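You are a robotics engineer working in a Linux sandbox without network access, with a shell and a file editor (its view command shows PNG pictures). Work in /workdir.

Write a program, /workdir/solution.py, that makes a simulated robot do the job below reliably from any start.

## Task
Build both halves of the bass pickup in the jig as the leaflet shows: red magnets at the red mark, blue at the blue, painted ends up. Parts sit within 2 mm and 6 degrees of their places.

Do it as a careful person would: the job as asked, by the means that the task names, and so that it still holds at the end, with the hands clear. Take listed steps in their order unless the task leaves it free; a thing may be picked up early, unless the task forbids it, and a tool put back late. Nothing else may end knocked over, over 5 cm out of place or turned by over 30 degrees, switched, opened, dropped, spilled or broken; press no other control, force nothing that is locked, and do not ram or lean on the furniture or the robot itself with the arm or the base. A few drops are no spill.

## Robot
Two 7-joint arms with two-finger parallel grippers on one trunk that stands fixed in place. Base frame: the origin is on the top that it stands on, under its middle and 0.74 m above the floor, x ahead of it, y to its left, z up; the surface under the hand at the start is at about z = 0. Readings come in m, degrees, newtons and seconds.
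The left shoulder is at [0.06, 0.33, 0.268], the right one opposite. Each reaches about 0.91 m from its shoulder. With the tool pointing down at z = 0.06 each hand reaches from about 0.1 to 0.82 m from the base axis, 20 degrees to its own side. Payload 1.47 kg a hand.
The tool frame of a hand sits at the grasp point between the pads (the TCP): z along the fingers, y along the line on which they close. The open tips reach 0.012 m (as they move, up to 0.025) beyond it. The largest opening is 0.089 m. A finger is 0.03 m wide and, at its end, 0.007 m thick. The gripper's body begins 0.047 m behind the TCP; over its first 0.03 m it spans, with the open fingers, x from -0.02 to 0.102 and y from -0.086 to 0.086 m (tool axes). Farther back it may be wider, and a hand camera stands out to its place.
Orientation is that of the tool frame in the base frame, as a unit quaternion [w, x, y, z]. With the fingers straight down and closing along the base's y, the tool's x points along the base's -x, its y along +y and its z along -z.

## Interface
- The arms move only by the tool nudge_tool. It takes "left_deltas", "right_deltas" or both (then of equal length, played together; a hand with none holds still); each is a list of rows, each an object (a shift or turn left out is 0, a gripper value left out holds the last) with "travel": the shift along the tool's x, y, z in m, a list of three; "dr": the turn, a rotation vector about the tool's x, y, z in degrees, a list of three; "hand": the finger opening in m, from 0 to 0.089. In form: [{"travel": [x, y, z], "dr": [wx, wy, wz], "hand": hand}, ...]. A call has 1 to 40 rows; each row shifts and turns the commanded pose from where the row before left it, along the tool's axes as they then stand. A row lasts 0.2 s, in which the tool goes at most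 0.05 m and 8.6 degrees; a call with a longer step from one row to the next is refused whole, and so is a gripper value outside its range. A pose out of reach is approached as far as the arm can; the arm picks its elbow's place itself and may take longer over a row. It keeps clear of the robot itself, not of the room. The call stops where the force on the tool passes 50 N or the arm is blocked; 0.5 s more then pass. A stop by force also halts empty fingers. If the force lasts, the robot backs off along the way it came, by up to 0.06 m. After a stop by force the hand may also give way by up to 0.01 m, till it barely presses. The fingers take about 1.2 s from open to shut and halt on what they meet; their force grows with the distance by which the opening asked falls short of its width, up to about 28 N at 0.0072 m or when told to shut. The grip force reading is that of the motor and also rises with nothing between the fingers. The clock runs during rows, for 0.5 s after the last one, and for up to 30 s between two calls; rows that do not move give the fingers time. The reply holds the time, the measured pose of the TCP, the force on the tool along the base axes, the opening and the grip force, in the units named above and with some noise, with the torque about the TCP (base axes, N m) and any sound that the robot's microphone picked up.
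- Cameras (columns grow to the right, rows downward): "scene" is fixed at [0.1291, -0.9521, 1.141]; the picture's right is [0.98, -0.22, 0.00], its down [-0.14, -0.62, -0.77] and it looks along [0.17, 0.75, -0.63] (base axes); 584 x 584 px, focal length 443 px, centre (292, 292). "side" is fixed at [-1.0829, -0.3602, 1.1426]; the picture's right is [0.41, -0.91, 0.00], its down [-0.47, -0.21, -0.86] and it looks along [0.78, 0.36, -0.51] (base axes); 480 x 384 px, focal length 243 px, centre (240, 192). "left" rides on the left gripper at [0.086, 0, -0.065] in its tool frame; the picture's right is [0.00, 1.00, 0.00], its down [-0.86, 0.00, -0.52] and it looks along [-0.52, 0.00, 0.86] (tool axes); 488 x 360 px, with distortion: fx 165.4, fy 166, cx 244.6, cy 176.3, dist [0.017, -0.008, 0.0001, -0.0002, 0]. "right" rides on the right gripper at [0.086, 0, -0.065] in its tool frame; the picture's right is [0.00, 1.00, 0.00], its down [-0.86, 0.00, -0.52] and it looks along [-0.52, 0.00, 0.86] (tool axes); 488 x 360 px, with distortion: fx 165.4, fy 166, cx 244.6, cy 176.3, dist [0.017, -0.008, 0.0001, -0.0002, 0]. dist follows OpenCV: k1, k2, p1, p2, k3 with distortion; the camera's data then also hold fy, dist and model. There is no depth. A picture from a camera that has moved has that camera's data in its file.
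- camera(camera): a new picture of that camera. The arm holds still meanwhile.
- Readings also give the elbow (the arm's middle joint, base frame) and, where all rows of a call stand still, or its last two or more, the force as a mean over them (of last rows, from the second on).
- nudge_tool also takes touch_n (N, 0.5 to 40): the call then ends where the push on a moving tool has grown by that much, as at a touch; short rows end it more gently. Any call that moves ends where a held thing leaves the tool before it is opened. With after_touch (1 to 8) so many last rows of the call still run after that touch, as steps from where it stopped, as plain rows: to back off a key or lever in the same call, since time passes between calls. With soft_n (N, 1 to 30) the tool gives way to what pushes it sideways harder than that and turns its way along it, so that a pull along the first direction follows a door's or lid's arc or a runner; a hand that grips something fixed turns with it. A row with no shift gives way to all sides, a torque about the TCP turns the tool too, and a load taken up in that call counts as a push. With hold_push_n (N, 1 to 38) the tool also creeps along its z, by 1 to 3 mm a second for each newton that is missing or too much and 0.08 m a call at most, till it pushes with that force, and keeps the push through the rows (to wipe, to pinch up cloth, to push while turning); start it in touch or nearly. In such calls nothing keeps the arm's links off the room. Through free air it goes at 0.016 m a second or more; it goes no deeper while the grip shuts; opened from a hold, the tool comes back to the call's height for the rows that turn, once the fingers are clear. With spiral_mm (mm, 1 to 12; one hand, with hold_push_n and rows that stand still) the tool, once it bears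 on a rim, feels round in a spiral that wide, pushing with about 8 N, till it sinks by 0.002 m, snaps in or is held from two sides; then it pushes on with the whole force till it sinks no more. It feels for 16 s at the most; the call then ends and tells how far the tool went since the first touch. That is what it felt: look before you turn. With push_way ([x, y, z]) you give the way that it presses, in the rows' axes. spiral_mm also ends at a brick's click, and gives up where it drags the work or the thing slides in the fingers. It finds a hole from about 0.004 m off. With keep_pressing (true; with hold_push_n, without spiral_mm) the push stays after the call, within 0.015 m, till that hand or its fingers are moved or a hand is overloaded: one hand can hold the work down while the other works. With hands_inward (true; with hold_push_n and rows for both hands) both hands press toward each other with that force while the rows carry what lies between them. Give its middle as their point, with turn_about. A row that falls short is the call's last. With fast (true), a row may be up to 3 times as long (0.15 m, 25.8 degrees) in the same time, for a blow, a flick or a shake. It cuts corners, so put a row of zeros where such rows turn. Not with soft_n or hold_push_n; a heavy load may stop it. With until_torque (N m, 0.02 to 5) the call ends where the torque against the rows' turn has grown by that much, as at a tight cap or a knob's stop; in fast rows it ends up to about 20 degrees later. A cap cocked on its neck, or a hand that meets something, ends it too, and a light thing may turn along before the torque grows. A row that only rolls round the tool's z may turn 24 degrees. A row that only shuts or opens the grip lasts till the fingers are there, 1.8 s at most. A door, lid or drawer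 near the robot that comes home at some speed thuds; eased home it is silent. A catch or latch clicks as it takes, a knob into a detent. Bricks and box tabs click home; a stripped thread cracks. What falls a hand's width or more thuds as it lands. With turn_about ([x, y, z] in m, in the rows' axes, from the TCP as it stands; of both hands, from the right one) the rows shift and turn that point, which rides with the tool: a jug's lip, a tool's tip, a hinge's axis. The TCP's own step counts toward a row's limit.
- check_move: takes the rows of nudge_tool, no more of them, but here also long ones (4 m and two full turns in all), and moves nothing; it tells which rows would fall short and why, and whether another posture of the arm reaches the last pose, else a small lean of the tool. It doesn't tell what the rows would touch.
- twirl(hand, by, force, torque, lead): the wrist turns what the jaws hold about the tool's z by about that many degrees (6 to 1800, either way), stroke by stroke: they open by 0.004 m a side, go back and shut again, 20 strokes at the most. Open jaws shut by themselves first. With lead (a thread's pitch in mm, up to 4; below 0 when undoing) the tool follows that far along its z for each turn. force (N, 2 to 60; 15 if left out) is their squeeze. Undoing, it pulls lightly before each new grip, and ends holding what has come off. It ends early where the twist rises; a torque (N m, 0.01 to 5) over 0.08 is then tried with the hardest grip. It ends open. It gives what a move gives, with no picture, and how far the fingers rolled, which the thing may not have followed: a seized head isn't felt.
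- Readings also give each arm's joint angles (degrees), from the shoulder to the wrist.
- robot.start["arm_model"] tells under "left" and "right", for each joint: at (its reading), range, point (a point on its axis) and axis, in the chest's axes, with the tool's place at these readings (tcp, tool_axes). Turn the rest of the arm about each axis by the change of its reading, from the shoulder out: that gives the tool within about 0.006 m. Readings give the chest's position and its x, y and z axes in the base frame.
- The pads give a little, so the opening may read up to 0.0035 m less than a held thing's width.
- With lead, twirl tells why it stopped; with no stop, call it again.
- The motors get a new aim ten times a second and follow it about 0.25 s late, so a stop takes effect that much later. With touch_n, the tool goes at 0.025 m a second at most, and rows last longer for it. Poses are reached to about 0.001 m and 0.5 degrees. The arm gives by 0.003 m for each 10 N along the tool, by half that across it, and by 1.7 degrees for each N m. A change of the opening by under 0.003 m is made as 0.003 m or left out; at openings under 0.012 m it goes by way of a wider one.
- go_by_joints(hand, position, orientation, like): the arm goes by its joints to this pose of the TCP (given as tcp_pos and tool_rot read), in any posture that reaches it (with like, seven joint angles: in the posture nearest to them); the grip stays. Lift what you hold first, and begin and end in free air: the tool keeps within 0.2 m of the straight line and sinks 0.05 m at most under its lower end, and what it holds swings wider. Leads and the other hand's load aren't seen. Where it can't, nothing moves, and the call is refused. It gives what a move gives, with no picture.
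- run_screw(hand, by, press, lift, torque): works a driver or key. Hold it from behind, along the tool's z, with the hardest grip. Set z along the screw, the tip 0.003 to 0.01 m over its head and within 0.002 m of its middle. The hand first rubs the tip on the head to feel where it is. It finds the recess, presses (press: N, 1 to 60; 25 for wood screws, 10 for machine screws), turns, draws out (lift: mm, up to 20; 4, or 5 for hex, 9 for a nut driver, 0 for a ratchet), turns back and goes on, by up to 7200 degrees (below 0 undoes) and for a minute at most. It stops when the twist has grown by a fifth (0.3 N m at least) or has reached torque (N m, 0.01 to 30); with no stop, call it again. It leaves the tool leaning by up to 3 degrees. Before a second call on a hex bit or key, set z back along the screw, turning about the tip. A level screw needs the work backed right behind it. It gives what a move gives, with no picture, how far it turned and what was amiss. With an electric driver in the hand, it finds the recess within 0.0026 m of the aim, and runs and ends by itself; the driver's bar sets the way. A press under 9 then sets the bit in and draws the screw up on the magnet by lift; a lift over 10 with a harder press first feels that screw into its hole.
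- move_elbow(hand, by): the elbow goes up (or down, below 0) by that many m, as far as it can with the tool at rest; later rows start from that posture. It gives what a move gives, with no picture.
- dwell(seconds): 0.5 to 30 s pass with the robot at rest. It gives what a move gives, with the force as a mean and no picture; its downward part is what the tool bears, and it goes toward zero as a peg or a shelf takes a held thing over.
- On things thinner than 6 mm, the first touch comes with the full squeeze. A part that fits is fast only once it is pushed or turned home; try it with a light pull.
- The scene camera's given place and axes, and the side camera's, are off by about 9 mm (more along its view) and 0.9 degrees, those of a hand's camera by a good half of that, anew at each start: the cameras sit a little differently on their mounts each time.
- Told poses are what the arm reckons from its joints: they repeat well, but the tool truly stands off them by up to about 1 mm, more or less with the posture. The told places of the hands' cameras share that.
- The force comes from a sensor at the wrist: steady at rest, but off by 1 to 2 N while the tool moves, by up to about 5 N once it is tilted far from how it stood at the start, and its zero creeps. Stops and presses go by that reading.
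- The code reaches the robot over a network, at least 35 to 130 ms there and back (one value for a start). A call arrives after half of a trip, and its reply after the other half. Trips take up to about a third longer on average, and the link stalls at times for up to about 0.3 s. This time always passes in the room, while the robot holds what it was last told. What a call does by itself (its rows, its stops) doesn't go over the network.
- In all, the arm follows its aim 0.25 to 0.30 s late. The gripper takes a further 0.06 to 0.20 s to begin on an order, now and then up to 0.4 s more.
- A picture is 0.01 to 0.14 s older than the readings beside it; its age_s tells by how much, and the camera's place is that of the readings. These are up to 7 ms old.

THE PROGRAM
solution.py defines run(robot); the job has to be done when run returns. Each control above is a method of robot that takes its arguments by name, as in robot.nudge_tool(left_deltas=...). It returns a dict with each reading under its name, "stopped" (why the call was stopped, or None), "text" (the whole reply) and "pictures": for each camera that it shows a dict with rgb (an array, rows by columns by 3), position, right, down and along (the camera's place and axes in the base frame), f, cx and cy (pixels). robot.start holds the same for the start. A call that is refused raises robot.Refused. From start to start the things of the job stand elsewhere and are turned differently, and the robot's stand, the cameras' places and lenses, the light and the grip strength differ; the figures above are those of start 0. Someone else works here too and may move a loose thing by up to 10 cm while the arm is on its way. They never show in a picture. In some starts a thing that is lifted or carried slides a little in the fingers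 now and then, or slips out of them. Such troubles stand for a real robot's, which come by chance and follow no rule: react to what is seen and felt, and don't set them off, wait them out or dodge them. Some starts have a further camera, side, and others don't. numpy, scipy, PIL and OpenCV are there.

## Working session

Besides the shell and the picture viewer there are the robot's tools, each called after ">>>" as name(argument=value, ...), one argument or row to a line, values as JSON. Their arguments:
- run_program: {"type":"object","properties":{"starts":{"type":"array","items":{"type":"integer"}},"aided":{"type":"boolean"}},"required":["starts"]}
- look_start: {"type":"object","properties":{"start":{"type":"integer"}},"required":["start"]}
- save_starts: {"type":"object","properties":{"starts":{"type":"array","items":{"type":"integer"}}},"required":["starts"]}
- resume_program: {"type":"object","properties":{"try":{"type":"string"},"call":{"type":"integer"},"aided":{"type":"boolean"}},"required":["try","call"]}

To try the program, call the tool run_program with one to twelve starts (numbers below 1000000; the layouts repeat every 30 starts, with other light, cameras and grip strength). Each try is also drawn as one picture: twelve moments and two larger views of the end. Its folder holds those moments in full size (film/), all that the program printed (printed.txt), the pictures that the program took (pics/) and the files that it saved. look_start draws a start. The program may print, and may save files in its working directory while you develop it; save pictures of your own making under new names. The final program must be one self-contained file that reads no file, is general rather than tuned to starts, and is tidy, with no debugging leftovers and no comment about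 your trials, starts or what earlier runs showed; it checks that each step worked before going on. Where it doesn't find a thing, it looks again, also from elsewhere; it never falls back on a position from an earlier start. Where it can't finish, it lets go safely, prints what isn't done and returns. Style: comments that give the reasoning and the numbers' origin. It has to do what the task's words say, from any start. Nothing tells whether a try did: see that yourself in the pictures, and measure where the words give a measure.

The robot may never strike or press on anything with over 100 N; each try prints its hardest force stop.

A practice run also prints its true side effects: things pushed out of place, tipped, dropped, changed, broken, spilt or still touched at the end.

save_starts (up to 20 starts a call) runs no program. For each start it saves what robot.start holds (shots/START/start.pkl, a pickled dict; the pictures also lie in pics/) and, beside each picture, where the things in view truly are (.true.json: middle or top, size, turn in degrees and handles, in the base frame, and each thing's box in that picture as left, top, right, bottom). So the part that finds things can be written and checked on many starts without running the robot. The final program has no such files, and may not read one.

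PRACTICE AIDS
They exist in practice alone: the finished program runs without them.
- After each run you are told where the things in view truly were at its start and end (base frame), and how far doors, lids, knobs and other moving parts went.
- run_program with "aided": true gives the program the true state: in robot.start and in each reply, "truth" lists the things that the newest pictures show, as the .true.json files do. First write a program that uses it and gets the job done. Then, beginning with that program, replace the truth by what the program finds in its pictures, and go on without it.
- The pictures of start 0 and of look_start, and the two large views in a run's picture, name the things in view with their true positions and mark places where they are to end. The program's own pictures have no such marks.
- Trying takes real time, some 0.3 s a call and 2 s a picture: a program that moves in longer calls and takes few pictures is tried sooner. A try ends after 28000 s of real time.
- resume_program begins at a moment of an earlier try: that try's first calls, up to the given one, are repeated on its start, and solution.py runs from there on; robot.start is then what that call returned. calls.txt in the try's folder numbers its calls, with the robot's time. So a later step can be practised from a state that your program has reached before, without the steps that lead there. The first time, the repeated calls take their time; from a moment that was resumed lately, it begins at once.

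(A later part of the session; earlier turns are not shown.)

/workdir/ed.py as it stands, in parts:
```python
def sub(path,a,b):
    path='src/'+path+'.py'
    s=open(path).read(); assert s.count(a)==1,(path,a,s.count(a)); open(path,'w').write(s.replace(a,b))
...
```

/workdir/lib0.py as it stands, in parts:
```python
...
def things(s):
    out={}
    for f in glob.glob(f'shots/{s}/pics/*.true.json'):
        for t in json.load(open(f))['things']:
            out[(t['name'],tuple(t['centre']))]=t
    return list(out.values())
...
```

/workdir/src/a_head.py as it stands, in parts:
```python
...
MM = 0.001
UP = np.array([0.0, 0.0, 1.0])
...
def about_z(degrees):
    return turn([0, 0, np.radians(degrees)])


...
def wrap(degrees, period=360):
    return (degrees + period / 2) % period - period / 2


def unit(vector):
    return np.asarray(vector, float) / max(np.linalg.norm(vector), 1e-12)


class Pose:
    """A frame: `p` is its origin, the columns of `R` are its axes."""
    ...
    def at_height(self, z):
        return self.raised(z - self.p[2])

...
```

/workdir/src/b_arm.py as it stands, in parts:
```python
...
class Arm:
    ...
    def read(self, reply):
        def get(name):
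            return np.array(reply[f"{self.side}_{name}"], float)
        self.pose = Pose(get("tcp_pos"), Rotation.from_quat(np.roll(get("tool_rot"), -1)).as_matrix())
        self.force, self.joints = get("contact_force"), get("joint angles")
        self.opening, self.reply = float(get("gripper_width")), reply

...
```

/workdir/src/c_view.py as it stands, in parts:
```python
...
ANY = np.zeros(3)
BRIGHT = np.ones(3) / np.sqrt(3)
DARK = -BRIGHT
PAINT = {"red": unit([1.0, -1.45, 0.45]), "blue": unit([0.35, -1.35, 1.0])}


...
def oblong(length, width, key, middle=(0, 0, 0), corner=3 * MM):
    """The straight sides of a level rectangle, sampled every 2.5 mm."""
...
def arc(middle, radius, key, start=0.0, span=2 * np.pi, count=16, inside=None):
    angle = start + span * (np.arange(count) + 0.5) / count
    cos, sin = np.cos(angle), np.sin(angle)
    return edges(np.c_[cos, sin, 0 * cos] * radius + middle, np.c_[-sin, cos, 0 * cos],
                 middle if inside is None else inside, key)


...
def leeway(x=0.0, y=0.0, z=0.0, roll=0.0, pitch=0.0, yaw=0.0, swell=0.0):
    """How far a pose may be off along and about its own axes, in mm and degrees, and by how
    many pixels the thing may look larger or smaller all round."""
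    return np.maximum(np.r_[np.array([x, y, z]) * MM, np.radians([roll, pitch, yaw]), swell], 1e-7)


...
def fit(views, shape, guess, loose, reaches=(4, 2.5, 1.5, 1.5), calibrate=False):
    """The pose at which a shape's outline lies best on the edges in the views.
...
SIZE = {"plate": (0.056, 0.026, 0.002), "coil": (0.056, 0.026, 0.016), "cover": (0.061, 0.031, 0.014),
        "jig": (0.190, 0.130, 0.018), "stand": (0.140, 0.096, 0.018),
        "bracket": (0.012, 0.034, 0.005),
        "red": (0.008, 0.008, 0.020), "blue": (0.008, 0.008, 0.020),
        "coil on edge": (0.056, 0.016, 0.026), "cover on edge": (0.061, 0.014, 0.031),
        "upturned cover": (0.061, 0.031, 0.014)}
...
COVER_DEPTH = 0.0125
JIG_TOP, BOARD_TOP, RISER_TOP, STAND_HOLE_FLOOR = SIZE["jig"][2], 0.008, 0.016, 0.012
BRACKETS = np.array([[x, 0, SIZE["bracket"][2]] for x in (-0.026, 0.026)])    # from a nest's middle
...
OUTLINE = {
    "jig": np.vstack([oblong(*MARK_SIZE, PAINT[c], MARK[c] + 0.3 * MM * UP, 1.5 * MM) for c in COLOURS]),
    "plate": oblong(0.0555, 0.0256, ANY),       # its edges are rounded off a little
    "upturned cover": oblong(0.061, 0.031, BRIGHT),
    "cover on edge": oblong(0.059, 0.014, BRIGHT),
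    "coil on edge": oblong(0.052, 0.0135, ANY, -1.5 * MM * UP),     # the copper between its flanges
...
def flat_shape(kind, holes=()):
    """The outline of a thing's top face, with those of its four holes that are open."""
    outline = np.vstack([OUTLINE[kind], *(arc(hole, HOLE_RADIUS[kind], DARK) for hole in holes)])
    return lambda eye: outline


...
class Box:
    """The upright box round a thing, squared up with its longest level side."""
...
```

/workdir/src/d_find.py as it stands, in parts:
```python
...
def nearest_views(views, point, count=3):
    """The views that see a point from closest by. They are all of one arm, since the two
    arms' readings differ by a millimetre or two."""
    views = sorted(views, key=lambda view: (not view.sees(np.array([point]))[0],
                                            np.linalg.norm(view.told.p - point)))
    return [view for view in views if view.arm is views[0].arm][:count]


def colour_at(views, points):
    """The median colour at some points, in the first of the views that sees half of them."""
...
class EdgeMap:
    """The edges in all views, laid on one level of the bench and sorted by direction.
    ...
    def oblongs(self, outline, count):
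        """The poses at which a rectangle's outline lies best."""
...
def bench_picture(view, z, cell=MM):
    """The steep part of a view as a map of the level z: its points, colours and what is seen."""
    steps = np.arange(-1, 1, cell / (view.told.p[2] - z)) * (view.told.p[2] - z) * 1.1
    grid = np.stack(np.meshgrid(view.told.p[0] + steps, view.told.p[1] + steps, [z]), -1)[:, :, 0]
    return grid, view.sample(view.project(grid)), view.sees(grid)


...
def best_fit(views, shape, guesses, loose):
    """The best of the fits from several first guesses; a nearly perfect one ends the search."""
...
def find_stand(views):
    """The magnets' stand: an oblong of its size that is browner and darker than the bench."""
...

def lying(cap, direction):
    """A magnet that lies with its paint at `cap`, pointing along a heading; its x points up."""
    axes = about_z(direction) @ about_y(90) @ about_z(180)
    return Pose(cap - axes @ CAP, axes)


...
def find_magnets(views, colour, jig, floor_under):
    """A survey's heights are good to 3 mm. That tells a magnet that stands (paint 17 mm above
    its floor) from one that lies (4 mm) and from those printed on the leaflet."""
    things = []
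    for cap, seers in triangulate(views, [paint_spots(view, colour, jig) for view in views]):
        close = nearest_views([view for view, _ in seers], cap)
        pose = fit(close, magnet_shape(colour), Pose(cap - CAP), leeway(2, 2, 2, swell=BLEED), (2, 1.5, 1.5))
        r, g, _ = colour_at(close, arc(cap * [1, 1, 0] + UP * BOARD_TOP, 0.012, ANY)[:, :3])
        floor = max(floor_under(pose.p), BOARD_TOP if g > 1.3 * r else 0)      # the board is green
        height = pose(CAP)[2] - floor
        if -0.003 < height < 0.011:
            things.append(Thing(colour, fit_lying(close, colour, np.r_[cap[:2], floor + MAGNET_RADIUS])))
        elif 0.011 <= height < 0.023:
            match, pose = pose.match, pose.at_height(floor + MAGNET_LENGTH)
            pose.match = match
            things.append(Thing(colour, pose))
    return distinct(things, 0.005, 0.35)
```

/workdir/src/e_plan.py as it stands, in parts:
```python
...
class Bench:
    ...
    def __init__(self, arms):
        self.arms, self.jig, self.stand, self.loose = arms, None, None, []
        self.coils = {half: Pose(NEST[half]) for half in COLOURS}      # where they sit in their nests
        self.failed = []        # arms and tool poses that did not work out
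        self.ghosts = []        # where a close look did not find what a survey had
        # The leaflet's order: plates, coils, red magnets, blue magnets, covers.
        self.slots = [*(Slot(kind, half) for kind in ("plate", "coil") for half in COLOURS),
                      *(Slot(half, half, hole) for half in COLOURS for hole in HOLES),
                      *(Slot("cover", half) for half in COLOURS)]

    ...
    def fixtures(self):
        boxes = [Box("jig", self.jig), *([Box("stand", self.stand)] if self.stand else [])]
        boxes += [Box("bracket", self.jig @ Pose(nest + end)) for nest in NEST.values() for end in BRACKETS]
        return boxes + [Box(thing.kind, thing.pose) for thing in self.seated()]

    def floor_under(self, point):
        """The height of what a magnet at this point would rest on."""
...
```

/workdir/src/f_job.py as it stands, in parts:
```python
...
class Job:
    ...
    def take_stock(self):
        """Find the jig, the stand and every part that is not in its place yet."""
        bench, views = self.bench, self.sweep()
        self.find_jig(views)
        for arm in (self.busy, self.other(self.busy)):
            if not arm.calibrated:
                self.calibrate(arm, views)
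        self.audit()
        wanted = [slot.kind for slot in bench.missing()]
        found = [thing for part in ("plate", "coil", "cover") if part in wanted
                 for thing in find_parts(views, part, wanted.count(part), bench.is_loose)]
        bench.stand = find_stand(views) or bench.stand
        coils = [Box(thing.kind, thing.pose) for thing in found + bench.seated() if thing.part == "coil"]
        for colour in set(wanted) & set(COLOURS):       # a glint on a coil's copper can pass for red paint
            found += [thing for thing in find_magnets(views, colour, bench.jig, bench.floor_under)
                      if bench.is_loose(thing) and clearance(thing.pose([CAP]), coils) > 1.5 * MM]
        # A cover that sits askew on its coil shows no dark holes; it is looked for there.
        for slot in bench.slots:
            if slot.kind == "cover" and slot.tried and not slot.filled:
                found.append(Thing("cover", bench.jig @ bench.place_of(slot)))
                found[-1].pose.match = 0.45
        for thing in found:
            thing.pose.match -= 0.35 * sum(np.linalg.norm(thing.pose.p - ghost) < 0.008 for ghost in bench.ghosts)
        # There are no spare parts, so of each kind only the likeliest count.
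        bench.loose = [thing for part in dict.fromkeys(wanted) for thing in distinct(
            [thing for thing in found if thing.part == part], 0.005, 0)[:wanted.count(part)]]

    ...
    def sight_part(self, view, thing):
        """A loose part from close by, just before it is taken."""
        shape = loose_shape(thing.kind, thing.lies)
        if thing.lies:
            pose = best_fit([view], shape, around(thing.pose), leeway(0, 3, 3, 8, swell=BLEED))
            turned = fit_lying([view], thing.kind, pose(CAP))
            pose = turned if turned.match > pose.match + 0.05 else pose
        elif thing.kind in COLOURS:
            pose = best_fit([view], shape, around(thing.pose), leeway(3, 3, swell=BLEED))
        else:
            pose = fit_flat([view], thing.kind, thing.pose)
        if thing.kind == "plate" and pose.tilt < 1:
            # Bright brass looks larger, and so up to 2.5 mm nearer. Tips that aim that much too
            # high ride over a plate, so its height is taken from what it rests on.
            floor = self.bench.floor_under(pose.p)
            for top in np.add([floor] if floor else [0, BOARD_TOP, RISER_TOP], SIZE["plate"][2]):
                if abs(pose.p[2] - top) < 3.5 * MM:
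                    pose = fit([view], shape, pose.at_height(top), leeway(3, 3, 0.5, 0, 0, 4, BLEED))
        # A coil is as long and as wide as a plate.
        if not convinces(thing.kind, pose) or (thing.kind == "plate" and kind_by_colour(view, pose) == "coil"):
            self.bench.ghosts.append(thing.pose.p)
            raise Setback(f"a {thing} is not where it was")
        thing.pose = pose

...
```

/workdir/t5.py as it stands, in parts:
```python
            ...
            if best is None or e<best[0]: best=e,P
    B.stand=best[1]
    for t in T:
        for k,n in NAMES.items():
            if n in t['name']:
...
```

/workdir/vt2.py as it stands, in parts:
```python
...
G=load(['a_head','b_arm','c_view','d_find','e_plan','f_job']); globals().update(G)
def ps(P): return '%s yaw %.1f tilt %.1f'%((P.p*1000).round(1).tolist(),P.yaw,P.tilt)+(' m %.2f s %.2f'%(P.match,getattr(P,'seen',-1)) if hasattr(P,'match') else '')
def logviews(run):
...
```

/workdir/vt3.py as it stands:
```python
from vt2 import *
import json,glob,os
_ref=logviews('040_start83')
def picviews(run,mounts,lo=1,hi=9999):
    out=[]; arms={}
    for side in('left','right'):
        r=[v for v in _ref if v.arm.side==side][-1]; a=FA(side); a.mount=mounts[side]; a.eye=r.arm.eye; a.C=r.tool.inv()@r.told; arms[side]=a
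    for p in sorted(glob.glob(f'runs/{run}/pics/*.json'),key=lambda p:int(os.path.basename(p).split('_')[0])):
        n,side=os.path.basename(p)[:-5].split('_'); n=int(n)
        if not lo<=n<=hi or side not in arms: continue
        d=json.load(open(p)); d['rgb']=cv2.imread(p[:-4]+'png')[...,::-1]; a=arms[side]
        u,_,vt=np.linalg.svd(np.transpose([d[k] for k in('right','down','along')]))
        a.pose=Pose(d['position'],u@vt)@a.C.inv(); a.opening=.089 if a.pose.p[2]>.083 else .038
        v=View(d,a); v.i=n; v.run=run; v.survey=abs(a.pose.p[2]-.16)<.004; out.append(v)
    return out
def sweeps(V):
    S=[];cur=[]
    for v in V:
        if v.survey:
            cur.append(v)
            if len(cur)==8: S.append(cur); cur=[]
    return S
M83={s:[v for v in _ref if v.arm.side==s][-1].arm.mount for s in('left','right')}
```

View /workdir/v/g.png

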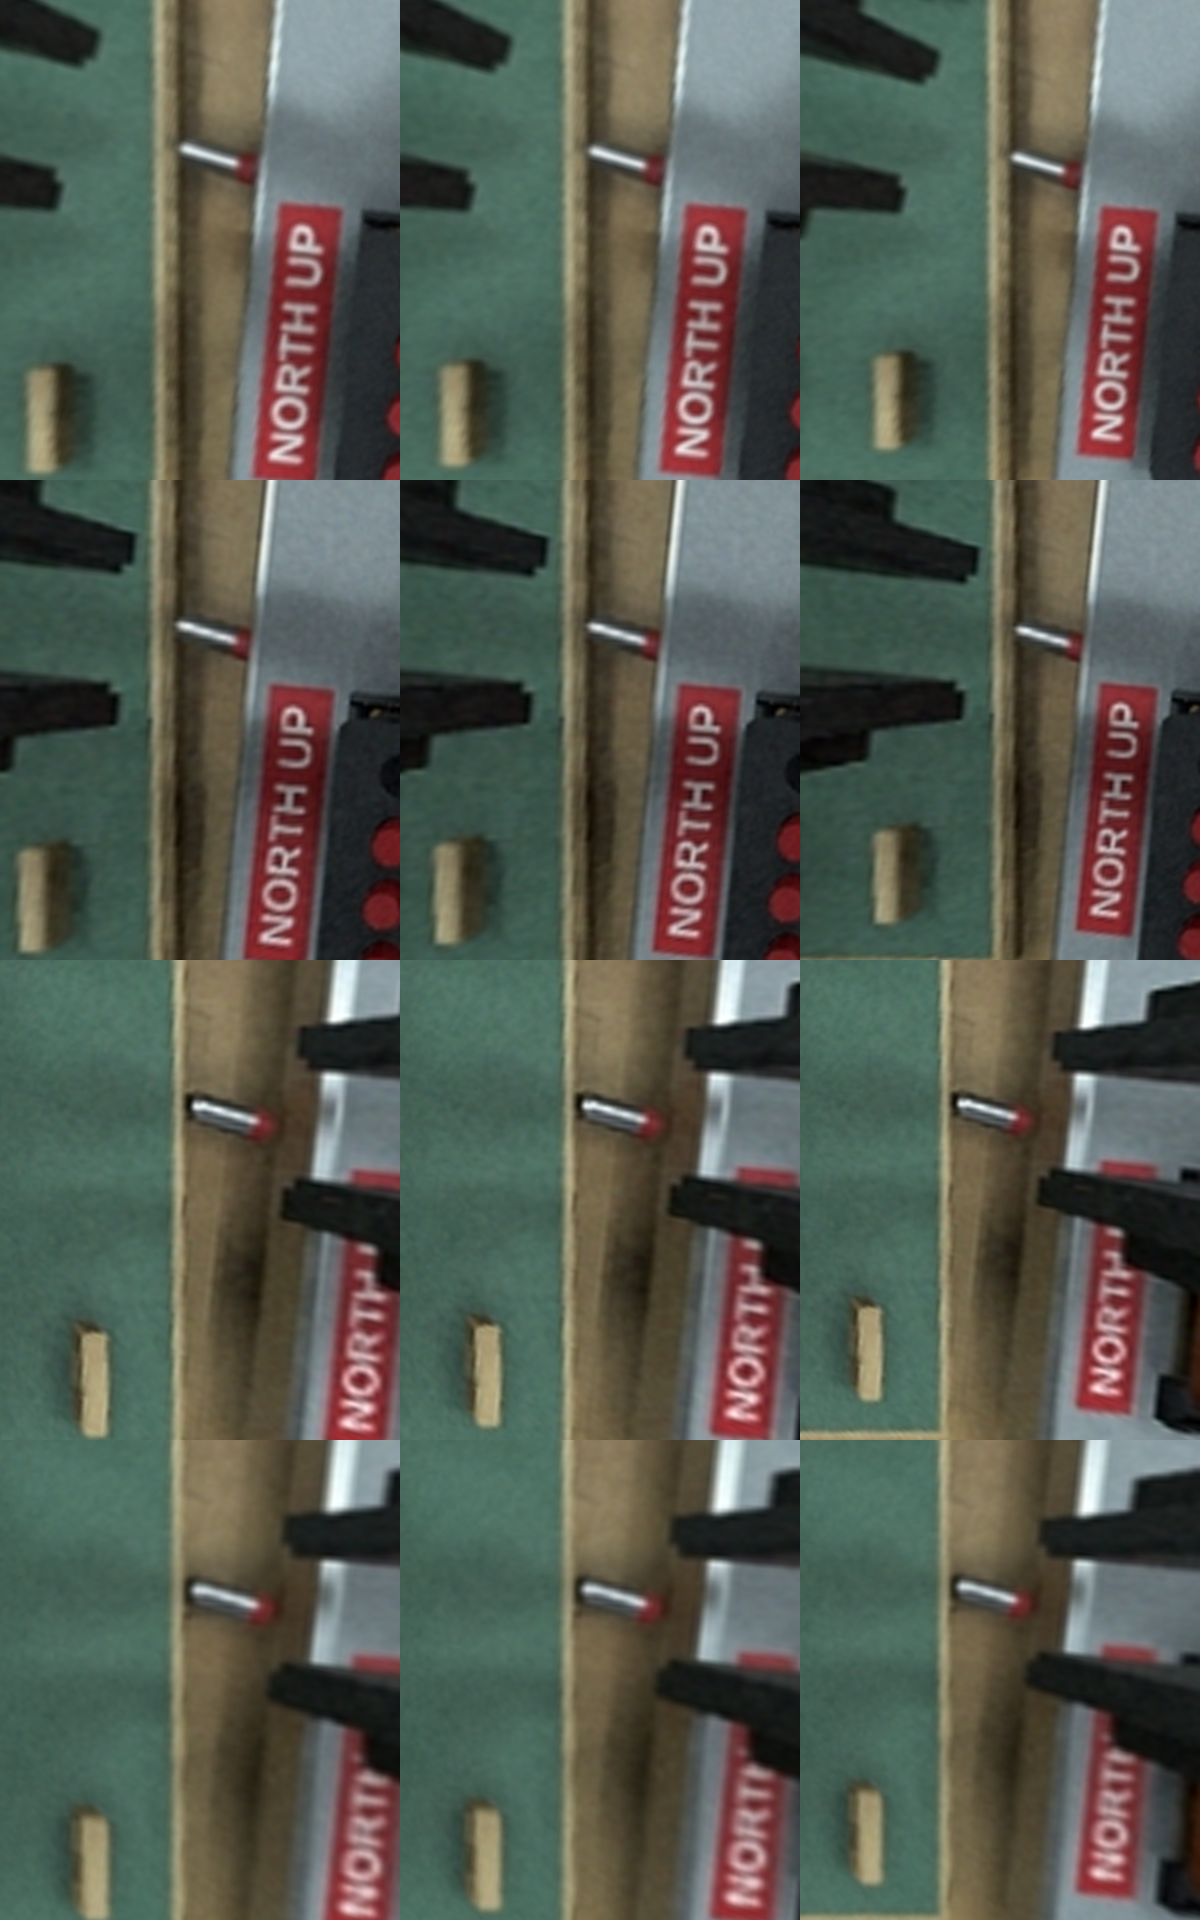

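View /workdir/v/g2.png

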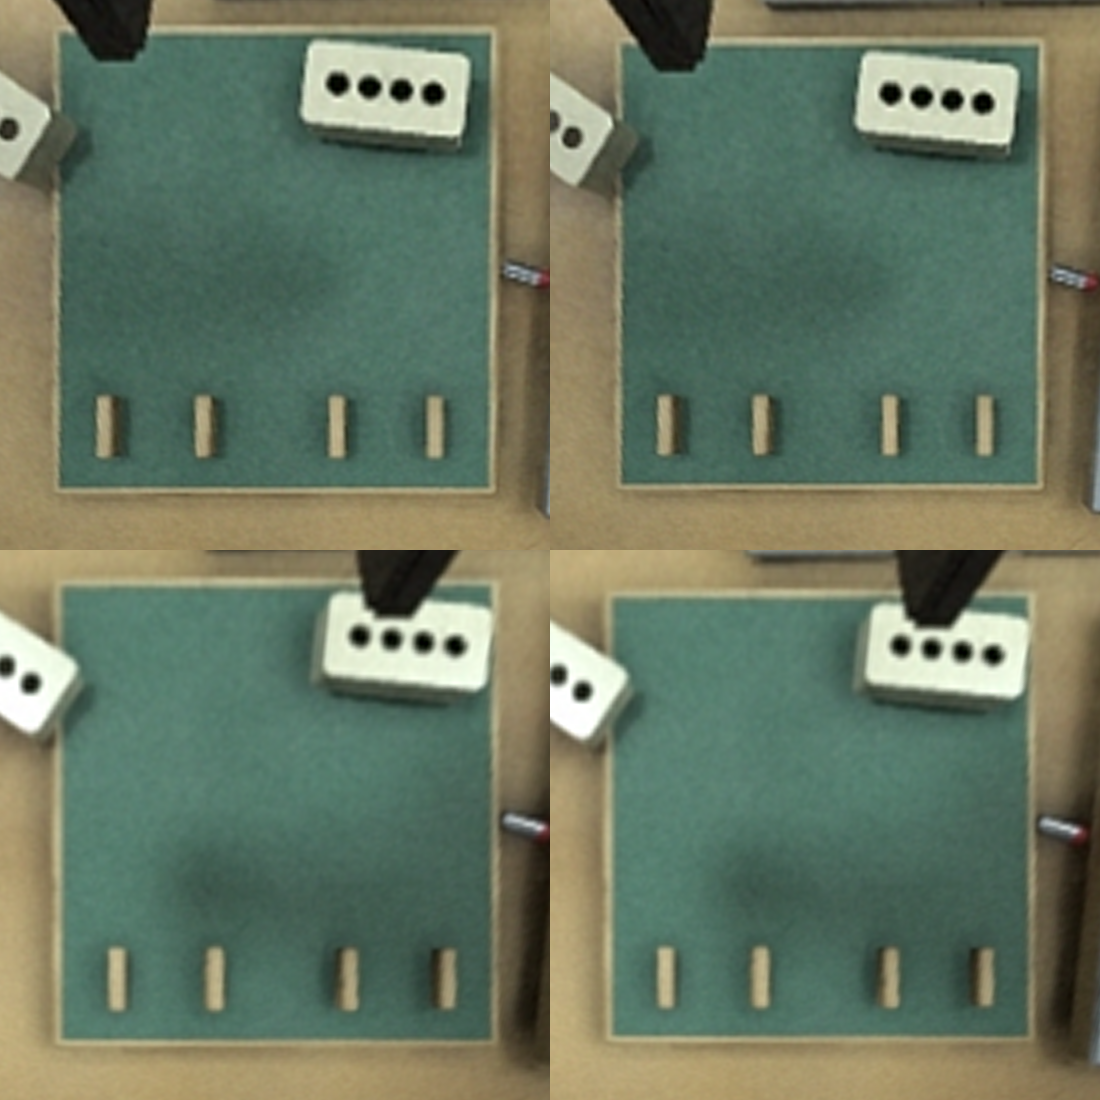

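```bash
cd /workdir && cp -r src src_bak_v2 && cat ed.py && python3 - <<'E'
from ed import *
sub('c_view','''        "jig": (0.190, 0.130, 0.018), "stand": (0.140, 0.096, 0.018),
        "bracket": (0.012, 0.034, 0.005),''','''        "jig": (0.190, 0.130, 0.018), "stand": (0.140, 0.096, 0.018), "board": (0.186, 0.176, 0.008),
        "bracket": (0.012, 0.034, 0.005),''')
sub('c_view','''JIG_TOP, BOARD_TOP, RISER_TOP, STAND_HOLE_FLOOR = SIZE["jig"][2], 0.008, 0.016, 0.012''',
'''JIG_TOP, BOARD_TOP, RISER_TOP, STAND_HOLE_FLOOR = SIZE["jig"][2], SIZE["board"][2], 0.016, 0.012''')
sub('c_view','''    "upturned cover": oblong(0.061, 0.031, BRIGHT),''','''    "board": oblong(0.182, 0.172, ANY),         # its green felt
    "upturned cover": oblong(0.061, 0.031, BRIGHT),''')
E
cat > t42.py <<'E'
from vt3 import *
def find_board(views):
    for guess in EdgeMap(views, BOARD_TOP).oblongs(OUTLINE["board"], 6):
        close = nearest_views(views, guess.p)
        r, g, b = colour_at(close, guess(OUTLINE["board"][:, :3] * 0.8))
        if g > 1.3 * r:
            pose = fit(close, flat_shape("board"), guess, leeway(3, 3, 2, 0, 0, 3))
            print('   ',ps(pose),(r,g,b))
            if pose.match > 0.5:
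                return pose.at_height(BOARD_TOP)
runs=['040_start71','040_start83','040_start87','037_start62','037_start64','037_start66','037_start67','037_start68','037_start69','033_start1','033_start28','033_start3','033_start47','032_start10','032_start12','030_start0','030_start16','030_start5']
for r in runs:
    V=logviews(r); M={s:[v for v in V if v.arm.side==s][-1].arm.mount for s in('left','right')}
    A=[v for v in V if v.tag=='sweep']
    for k in range(0,len(A)-7,8):
        S=A[k:k+8]
        for v in S: v.arm.mount=M[v.arm.side]
        t=time.time(); b=find_board(S)
        pl=[t_['centre'] for t_ in things(int(r.split('start')[1])%30) if 'plate' in t_['name']]
        print(r,k,b and ps(b),'%.1fs'%(time.time()-t),b and np.round((b.p-np.mean(np.unique(pl,axis=0),0))*1000,1),flush=True)
E
python3 t42.py
```

```text
def sub(path,a,b):
    path='src/'+path+'.py'
    s=open(path).read(); assert s.count(a)==1,(path,a,s.count(a)); open(path,'w').write(s.replace(a,b))
def between(path,a,b,new):
    path='src/'+path+'.py'
    s=open(path).read(); i=s.index(a); j=s.index(b,i) if b else len(s); open(path,'w').write(s[:i]+new+s[j:])
    [310.0, 134.5, 7.3] yaw -0.4 tilt 0.0 m 0.74 s 1.00 (np.float32(88.58287), np.float32(119.87096), np.float32(98.23367))
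040_start71 0 [310.0, 134.5, 8.0] yaw -0.4 tilt 0.0 1.5s [101.   -0.5  -9. ]
    [311.6, 34.1, 7.2] yaw 179.9 tilt 0.0 m 0.71 s 1.00 (np.float32(87.507614), np.float32(123.21206), np.float32(110.28019))
040_start83 0 [311.6, 34.1, 8.0] yaw 179.9 tilt 0.0 1.3s [102.6  -0.9  -9. ]
    [275.9, 34.1, 7.0] yaw -0.1 tilt 0.0 m 0.92 s 0.96 (np.float32(82.2782), np.float32(115.628204), np.float32(102.510735))
040_start83 8 [275.9, 34.1, 8.0] yaw -0.1 tilt 0.0 1.3s [66.9 -0.9 -9. ]
    [275.7, 34.8, 6.4] yaw -0.2 tilt 0.0 m 0.96 s 1.00 (np.float32(70.16291), np.float32(97.38583), np.float32(86.53552))
040_start83 16 [275.7, 34.8, 8.0] yaw -0.2 tilt 0.0 1.3s [66.7 -0.2 -9. ]
040_start87 0 None 1.2s None
    [324.9, 35.4, 6.7] yaw 0.1 tilt 0.0 m 0.86 s 1.00 (np.float32(89.02501), np.float32(118.49726), np.float32(99.273834))
037_start62 0 [324.9, 35.4, 8.0] yaw 0.1 tilt 0.0 1.3s [65.9  0.4 -9. ]
    [324.8, 35.3, 6.0] yaw 0.2 tilt 0.0 m 0.93 s 0.99 (np.float32(87.76928), np.float32(119.77762), np.float32(99.466194))
037_start62 8 [324.8, 35.3, 8.0] yaw 0.2 tilt 0.0 1.3s [65.8  0.3 -9. ]
    [324.4, 35.6, 6.6] yaw 0.3 tilt 0.0 m 0.88 s 1.00 (np.float32(83.477486), np.float32(113.747406), np.float32(98.88529))
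037_start62 16 [324.4, 35.6, 8.0] yaw 0.3 tilt 0.0 1.3s [65.4  0.6 -9. ]
    [362.7, 184.6, 7.8] yaw 180.0 tilt 0.0 m 0.68 s 1.00 (np.float32(84.29959), np.float32(115.17737), np.float32(94.14102))
037_start64 0 [362.7, 184.6, 8.0] yaw 180.0 tilt 0.0 1.3s [103.7  -0.4  -9. ]
037_start66 0 None 1.2s None
037_start66 8 None 1.2s None
    [325.4, 185.1, 7.5] yaw 0.0 tilt 0.0 m 0.93 s 1.00 (np.float32(78.2662), np.float32(104.16846), np.float32(87.9526))
037_start67 0 [325.4, 185.1, 8.0] yaw 0.0 tilt 0.0 1.2s [66.4  0.1 -9. ]
    [304.2, 134.3, 2.2] yaw 89.9 tilt 0.0 m 0.86 s 1.00 (np.float32(87.95534), np.float32(117.4258), np.float32(96.12637))
037_start68 0 [304.2, 134.3, 8.0] yaw 89.9 tilt 0.0 1.2s [95.2 -0.7 -9. ]
    [363.3, -15.8, 9.2] yaw 178.5 tilt 0.0 m 0.60 s 0.93 (np.float32(97.93979), np.float32(131.39977), np.float32(105.56074))
037_start69 0 [363.3, -15.8, 8.0] yaw 178.5 tilt 0.0 1.2s [104.3  -0.8  -9. ]
    [303.1, 134.2, 1.5] yaw 90.1 tilt 0.0 m 0.71 s 1.00 (np.float32(99.73688), np.float32(134.35062), np.float32(111.9129))
033_start1 0 [303.1, 134.2, 8.0] yaw 90.1 tilt 0.0 1.2s [94.1 -0.8 -9. ]
    [275.0, 134.5, 7.4] yaw 0.1 tilt 0.0 m 0.98 s 0.95 (np.float32(104.26752), np.float32(139.53513), np.float32(117.22589))
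033_start1 8 [275.0, 134.5, 8.0] yaw 0.1 tilt 0.0 1.2s [66.  -0.5 -9. ]
033_start28 0 None 1.2s None
    [363.8, 34.5, 9.2] yaw -0.8 tilt 0.0 m 0.70 s 1.00 (np.float32(94.862335), np.float32(126.31061), np.float32(104.01616))
033_start3 0 [363.8, 34.5, 8.0] yaw -0.8 tilt 0.0 1.2s [104.8  -0.5  -9. ]
033_start47 0 None 1.3s None
    [311.9, 133.2, 7.3] yaw -0.3 tilt 0.0 m 0.73 s 0.89 (np.float32(91.5519), np.float32(119.33886), np.float32(90.64164))
033_start47 8 [311.9, 133.2, 8.0] yaw -0.3 tilt 0.0 1.2s [102.9  -1.8  -9. ]
    [325.7, 185.1, 7.5] yaw -0.1 tilt 0.0 m 0.99 s 1.00 (np.float32(64.98366), np.float32(94.026764), np.float32(82.25275))
032_start10 0 [325.7, 185.1, 8.0] yaw -0.1 tilt 0.0 1.3s [66.7  0.1 -9. ]
    [325.9, 184.4, 7.2] yaw -0.0 tilt 0.0 m 0.96 s 1.00 (np.float32(68.060616), np.float32(104.69537), np.float32(97.48503))
032_start10 8 [325.9, 184.4, 8.0] yaw -0.0 tilt 0.0 1.3s [66.9 -0.6 -9. ]
    [325.7, 184.3, 6.6] yaw -0.0 tilt 0.0 m 0.95 s 1.00 (np.float32(73.385864), np.float32(112.584175), np.float32(104.44658))
032_start10 16 [325.7, 184.3, 8.0] yaw -0.0 tilt 0.0 1.3s [66.7 -0.7 -9. ]
    [325.8, 184.4, 7.4] yaw 0.0 tilt 0.0 m 0.97 s 1.00 (np.float32(69.868805), np.float32(106.7354), np.float32(99.35399))
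032_start10 24 [325.8, 184.4, 8.0] yaw 0.0 tilt 0.0 1.4s [66.8 -0.6 -9. ]
    [325.5, 184.2, 7.4] yaw -0.1 tilt 0.0 m 1.00 s 1.00 (np.float32(74.62561), np.float32(114.96022), np.float32(106.648224))
032_start10 32 [325.5, 184.2, 8.0] yaw -0.1 tilt 0.0 1.3s [66.5 -0.8 -9. ]
    [304.7, 130.6, 4.9] yaw 90.1 tilt 0.0 m 0.65 s 1.00 (np.float32(84.12269), np.float32(110.04283), np.float32(88.17807))
032_start12 0 [304.7, 130.6, 8.0] yaw 90.1 tilt 0.0 1.2s [95.7 -4.4 -9. ]
    [275.0, 135.0, 6.7] yaw 0.0 tilt 0.0 m 0.98 s 0.95 (np.float32(84.144226), np.float32(109.59627), np.float32(89.34131))
032_start12 8 [275.0, 135.0, 8.0] yaw 0.0 tilt 0.0 1.2s [66.  0. -9.]
032_start12 16 None 1.2s None
    [275.1, 134.9, 7.2] yaw 0.1 tilt 0.0 m 0.94 s 1.00 (np.float32(87.160484), np.float32(114.45381), np.float32(93.772385))
032_start12 24 [275.1, 134.9, 8.0] yaw 0.1 tilt 0.0 1.2s [66.1 -0.1 -9. ]
030_start0 0 None 1.3s None
030_start0 8 None 1.3s None
030_start0 16 None 1.3s None
030_start0 24 None 1.3s None
    [311.4, 234.8, 7.2] yaw 0.2 tilt 0.0 m 0.62 s 1.00 (np.float32(101.86882), np.float32(135.74823), np.float32(114.545715))
030_start16 0 [311.4, 234.8, 8.0] yaw 0.2 tilt 0.0 1.3s [102.4  -0.2  -9. ]
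    [275.4, 235.2, 7.8] yaw 0.4 tilt 0.0 m 1.00 s 0.96 (np.float32(93.941475), np.float32(126.036995), np.float32(105.5249))
030_start16 8 [275.4, 235.2, 8.0] yaw 0.4 tilt 0.0 1.3s [66.4  0.2 -9. ]
    [276.0, 234.6, 7.4] yaw 0.3 tilt 0.0 m 0.97 s 1.00 (np.float32(93.41612), np.float32(126.17691), np.float32(105.29712))
030_start16 16 [276.0, 234.6, 8.0] yaw 0.3 tilt 0.0 1.2s [67.  -0.4 -9. ]
    [277.8, 234.7, 6.9] yaw 0.9 tilt 0.0 m 1.00 s 1.00 (np.float32(98.16798), np.float32(132.16583), np.float32(110.76114))
030_start16 24 [277.8, 234.7, 8.0] yaw 0.9 tilt 0.0 1.2s [68.8 -0.3 -9. ]
    [277.5, 234.8, 7.8] yaw 0.9 tilt 0.0 m 1.00 s 0.96 (np.float32(98.05101), np.float32(131.29521), np.float32(110.54254))
030_start16 32 [277.5, 234.8, 8.0] yaw 0.9 tilt 0.0 1.2s [68.5 -0.2 -9. ]
    [277.8, 234.7, 7.2] yaw 0.9 tilt 0.0 m 1.00 s 1.00 (np.float32(91.517975), np.float32(123.57828), np.float32(103.1064))
030_start16 40 [277.8, 234.7, 8.0] yaw 0.9 tilt 0.0 1.2s [68.8 -0.3 -9. ]
    [277.9, 234.5, 7.1] yaw 0.9 tilt 0.0 m 1.00 s 1.00 (np.float32(97.360275), np.float32(130.86853), np.float32(109.40297))
030_start16 48 [277.9, 234.5, 8.0] yaw 0.9 tilt 0.0 1.2s [68.9 -0.5 -9. ]
    [277.2, 235.1, 7.9] yaw 0.9 tilt 0.0 m 1.00 s 0.96 (np.float32(100.03003), np.float32(134.14648), np.float32(112.67724))
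030_start16 56 [277.2, 235.1, 8.0] yaw 0.9 tilt 0.0 1.2s [68.2  0.1 -9. ]
    [277.6, 234.4, 7.2] yaw 0.9 tilt 0.0 m 1.00 s 1.00 (np.float32(91.00135), np.float32(122.222916), np.float32(102.32674))
030_start16 64 [277.6, 234.4, 8.0] yaw 0.9 tilt 0.0 1.3s [68.6 -0.6 -9. ]
    [277.9, 234.4, 7.0] yaw 0.8 tilt 0.0 m 1.00 s 1.00 (np.float32(99.24875), np.float32(132.88861), np.float32(111.056244))
030_start16 72 [277.9, 234.4, 8.0] yaw 0.8 tilt 0.0 1.3s [68.9 -0.6 -9. ]
    [324.9, -15.7, 6.2] yaw -0.1 tilt 0.0 m 0.96 s 1.00 (np.float32(86.925644), np.float32(117.09044), np.float32(89.39008))
030_start5 0 [324.9, -15.7, 8.0] yaw -0.1 tilt 0.0 1.3s [65.9 -0.7 -9. ]
    [326.1, -16.1, 7.6] yaw -0.4 tilt 0.0 m 1.00 s 0.87 (np.float32(93.452194), np.float32(127.817566), np.float32(111.712654))
030_start5 8 [326.1, -16.1, 8.0] yaw -0.4 tilt 0.0 1.2s [67.1 -1.1 -9. ]
    [324.9, -15.0, 6.4] yaw -0.1 tilt 0.0 m 0.96 s 1.00 (np.float32(78.26124), np.float32(111.12749), np.float32(97.95788))
030_start5 16 [324.9, -15.0, 8.0] yaw -0.1 tilt 0.0 1.3s [65.9  0.  -9. ]
```

```bash
cd /workdir && python3 - <<'E'
from ed import *
sub('c_view','''    "board": oblong(0.182, 0.172, ANY),         # its green felt
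''','''    "board": oblong(0.182, 0.172, GREEN),       # its felt
''')
sub('c_view','''DARK = -BRIGHT
''','''DARK = -BRIGHT
GREEN = unit([-1.0, 0.6, 0.2])
''')
sub('d_find','''def lying(cap, direction):''','''def find_board(views):
    """The board that the parts are laid out on: the largest green patch, if it has its size."""
    patches = []
    for view in views:
        grid, colours, seen = bench_picture(view, BOARD_TOP, 2 * MM)
        r, g, b = np.moveaxis(colours, -1, 0)
        blobs = ndimage.label(ndimage.binary_opening(seen & (g > 1.15 * r) & (g > b)))[0]
        patches.append(grid[blobs == np.bincount(blobs.ravel(), minlength=2)[1:].argmax() + 1][:, :2])
    middle, _, yaw = cv2.minAreaRect(max(patches, key=len).astype(np.float32))
    guesses = [Pose([*middle, BOARD_TOP], about_z(yaw + quarter)) for quarter in (0, 90)]
    pose = best_fit(nearest_views(views, guesses[0].p), flat_shape("board"), guesses, leeway(4, 4, 0.5, 0, 0, 3))
    return pose.at_height(BOARD_TOP) if pose.match > 0.6 else None


def lying(cap, direction):''')
E
cat > t42.py <<'E'
from vt3 import *
import glob
_bf=best_fit
def bf(*a):
    global last
    last=_bf(*a); return last
G['best_fit']=bf
runs=sorted(p.split('/')[1] for p in glob.glob('runs/0[2-4]*/log.pkl'))
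for r in runs:
    try: V=logviews(r); M={s:[v for v in V if v.arm.side==s][-1].arm.mount for s in('left','right')}
    except Exception as e: continue
    A=[v for v in V if v.tag=='sweep']
    pl=np.mean(np.unique([t_['centre'] for t_ in things(int(r.split('start')[1])%30) if 'plate' in t_['name']],axis=0),0)
    out=[]
    for k in range(0,min(len(A)-7,24),8):
        S=A[k:k+8]
        for v in S: v.arm.mount=M[v.arm.side]
        t=time.time(); b=find_board(S)
        out.append('%s %s %.1f m%.2f'%('ok' if b else 'NO',np.round((last.p-pl)[:2]*1000,1),wrap(last.yaw,180),last.match))
    print(r,' | '.join(out),'%.1fs'%(time.time()-t),flush=True)
E
python3 t42.py; python3 -c "
import cv2,numpy as np; print(cv2.minAreaRect(np.zeros((0,2),np.float32)))"
```

```text
022_start1 ok [66.  -0.4] 0.2 m0.96 | ok [65.9 -0.1] 0.2 m0.96 | ok [65.9 -0.4] 0.2 m0.96 0.3s
022_start12 ok [65.7  0.7] 0.0 m1.00 0.3s
022_start21 ok [65.1  0.3] -0.5 m0.97 | ok [66.3  1. ] -0.2 m0.97 | ok [65.4  0.7] -0.5 m0.99 0.3s
023_start12 ok [66.2  0.1] -0.0 m1.00 | ok [66.5 -0.5] 0.1 m0.98 | ok [65.8  0.1] 0.1 m1.00 0.3s
023_start34 ok [65.3  0.8] -0.1 m1.00 0.3s
023_start38 ok [66.8  0.4] -0.8 m1.00 | ok [66.2 -0.6] -0.8 m1.00 | ok [67.2  0.2] -0.8 m1.00 0.3s
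023_start46 ok [66.1  0. ] -0.1 m1.00 | ok [66.4  0. ] -0.0 m1.00 0.3s
023_start47 ok [66.  -0.3] 0.1 m1.00 | ok [66.4 -0.8] 0.2 m0.97 | ok [65.9 -0.5] 0.1 m1.00 0.3s
023_start53 ok [67.1 -0.1] 0.1 m0.96 | ok [67.2 -0.1] 0.0 m0.94 0.3s
027_start0 ok [66.2 -0.6] -0.2 m0.86 0.3s
027_start12 ok [66.1  0.3] 0.0 m1.00 0.3s
027_start46 ok [66.  -0.2] -0.1 m1.00 | ok [66.   0.1] -0.0 m1.00 | ok [66.1  0.1] -0.1 m1.00 0.3s
027_start5 ok [66.1 -0.4] -0.0 m0.93 0.3s
030_start0 ok [65.8 -1.1] -0.2 m0.86 | ok [65.9  1.1] 0.4 m0.86 | ok [65.6 -0.5] -0.2 m0.91 0.3s
030_start16 ok [67.3 -0.4] 0.4 m0.99 | ok [66.5  0.2] 0.4 m1.00 | ok [67.  -0.4] 0.3 m0.95 0.3s
030_start46 ok [65.9 -0.6] -0.0 m0.99 | ok [66.4 -0.5] 0.0 m1.00 0.3s
030_start5 ok [65.9 -0.7] -0.1 m0.93 | ok [67.1 -1.1] -0.4 m1.00 | ok [66. -0.] -0.1 m0.92 0.3s
031_start10 ok [65.6  0.4] -0.1 m0.99 | ok [66.3 -0.1] -0.1 m0.96 | ok [65.6  0.3] -0.1 m0.97 0.3s
031_start12 ok [65.   0.3] 0.0 m1.00 | ok [66.  -0.1] 0.1 m0.96 | ok [65.7  0.3] 0.1 m0.97 0.3s
031_start19 ok [66.1 -0.9] -0.3 m0.84 | ok [65.8 -1.2] -0.3 m0.86 | ok [65.3 -1.2] -0.4 m0.87 0.3s
032_start10 ok [66.7  0.1] -0.1 m0.99 | ok [66.9 -0.6] -0.0 m0.94 | ok [66.7 -0.7] -0.0 m0.95 0.3s
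032_start12 ok [65.7 -0. ] 0.0 m1.00 | ok [66.1  0.1] 0.0 m0.98 | ok [65.8 -0. ] 0.0 m0.95 0.3s
032_start28 ok [66.   0.1] 0.7 m0.94 | ok [66.2  0.4] 0.6 m0.93 | ok [67.1 -0.2] 0.6 m0.95 0.3s
032_start34 ok [65.4  0.2] -0.1 m1.00 | ok [65.3 -0.1] -0.0 m0.95 | ok [65.1 -0.1] 0.0 m0.96 0.3s
033_start1 ok [65.8 -0.5] -0.0 m0.96 | ok [66.  -0.5] 0.0 m1.00 0.3s
033_start28 ok [66.3 -0.6] -0.1 m0.93 0.3s
033_start3 ok [67.1  0.1] -0.2 m0.96 0.3s
033_start47 ok [66.3 -1. ] -0.5 m1.00 | ok [66.4 -1.5] -0.4 m0.95 0.3s
037_start62 ok [65.9  0.3] 0.1 m0.86 | ok [65.8  0.3] 0.2 m0.85 | ok [65.4  0.6] 0.2 m0.86 0.3s
037_start64 ok [66.2 -0.4] 0.0 m1.00 0.3s
037_start66 ok [65.7  0.6] -0.1 m0.96 | ok [65.7  0.2] -0.2 m1.00 0.3s
037_start67 ok [66.4  0. ] 0.0 m0.92 0.3s
037_start68 ok [66.2 -0.3] 0.0 m1.00 0.3s
037_start69 ok [65.7 -1.2] -0.1 m0.96 0.3s
040_start71 ok [65.8 -0.3] -0.4 m0.95 0.3s
040_start83 ok [67.1 -0.7] -0.2 m0.95 | ok [67. -1.] -0.2 m0.94 | ok [66.7 -0.3] -0.2 m0.95 0.3s
040_start87 ok [65.7  1. ] 1.9 m0.89 0.3s
044_start83 ok [66.3 -0.6] -0.0 m0.95 0.3s
((0.0, 0.0), (0.0, 0.0), 0.0)
```

```bash
cd /workdir && python3 t5.py > v/t5_v2.txt 2>&1; python3 - <<'E'
from ed import *
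sub('e_plan','''self.arms, self.jig, self.stand, self.loose = arms, None, None, []''','''self.arms, self.loose = arms, []
        self.jig = self.stand = self.board = None''')
sub('e_plan','''        boxes = [Box("jig", self.jig), *([Box("stand", self.stand)] if self.stand else [])]
''','''        slabs = {"jig": self.jig, "stand": self.stand, "board": self.board}
        boxes = [Box(kind, pose) for kind, pose in slabs.items() if pose]
''')
sub('f_job','''        bench.stand = find_stand(views) or bench.stand
''','''        bench.stand, bench.board = find_stand(views) or bench.stand, find_board(views) or bench.board
''')
sub('f_job','''"""Find the jig, the stand and every part that is not in its place yet."""''','''"""Find the jig, the stand, the board and every part that is not in its place yet."""''')
sub('f_job','''np.add([floor] if floor else [0, BOARD_TOP, RISER_TOP], SIZE["plate"][2])''','''np.add([floor] if floor > BOARD_TOP else [0, BOARD_TOP, RISER_TOP], SIZE["plate"][2])''')
sub('d_find','''        r, g, _ = colour_at(close, arc(cap * [1, 1, 0] + UP * BOARD_TOP, 0.012, ANY)[:, :3])
        floor = max(floor_under(pose.p), BOARD_TOP if g > 1.3 * r else 0)      # the board is green
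''','''        floor = floor_under(pose.p)
''')
s=open('t5.py').read()
s=s.replace("    B.stand=best[1]\n","    B.stand=best[1]\n    B.board=Pose(np.mean([t['centre'] for t in T if 'plate' in t['name']],0)+[.066,0,0]).at_height(.008)\n")
open('t5b.py','w').write(s)
E
python3 t5b.py > v/t5_b.txt 2>&1; diff <(sed 's/ t [0-9.]*$//' v/t5_v2.txt) <(sed 's/ t [0-9.]*$//' v/t5_b.txt)
```

```text
(no output)
```

```bash
cd /workdir && head -8 v/t5_b.txt; wc -l v/t5_b.txt v/t5_v2.txt; grep -n "B.board" t5b.py; nproc
```

```text
0 L1 L0 L1 L0 R14(6) R16(8) -- -- R0 R4 -- -- L4 L3 leaf 74 t 3.1
1 L0 R1 R0 R0 R0 L1 L6 L!5(3) L~1 L0 L0 L3 L4(3) L2 R2 leaf 51 t 9.2
2 L1 L0 L1 L1 R5(3) R4(3) R4(3) R5(3) R1 R1 R2 R2 L3 R3 leaf 51 t 10.0
3 L1 L1 L1 L1 L1 R3 R6(3) R10(3) R0 R0 R2 R11(3) R3 R3 leaf 68 t 9.5
4 L1 L1 L1 L1 L0 L0 R1 L!7(1) L~0 L0 L0 L~1 R8(3) L3 L4 leaf 1000 t 8.2
5 L0 L2 L0 L2 R1 R1 R7(3) R9(6) R4(3) R4(3) R10(6) R17(6) R2 L4 leaf 1000 t 8.6
6 L1 R2 R1 R1 R1 L1 L3 L6(3) L0 L0 L1 L!7(3) L~0 L1 L2 leaf 64 t 7.9
7 L1 L1 L0 L1 L0 L0 L1 -- L0 L0 L0 L5(3) L2 L3 leaf 50 t 9.0
  31 v/t5_b.txt
  31 v/t5_v2.txt
  62 total
26:    B.board=Pose(np.mean([t['centre'] for t in T if 'plate' in t['name']],0)+[.066,0,0]).at_height(.008)
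2
```

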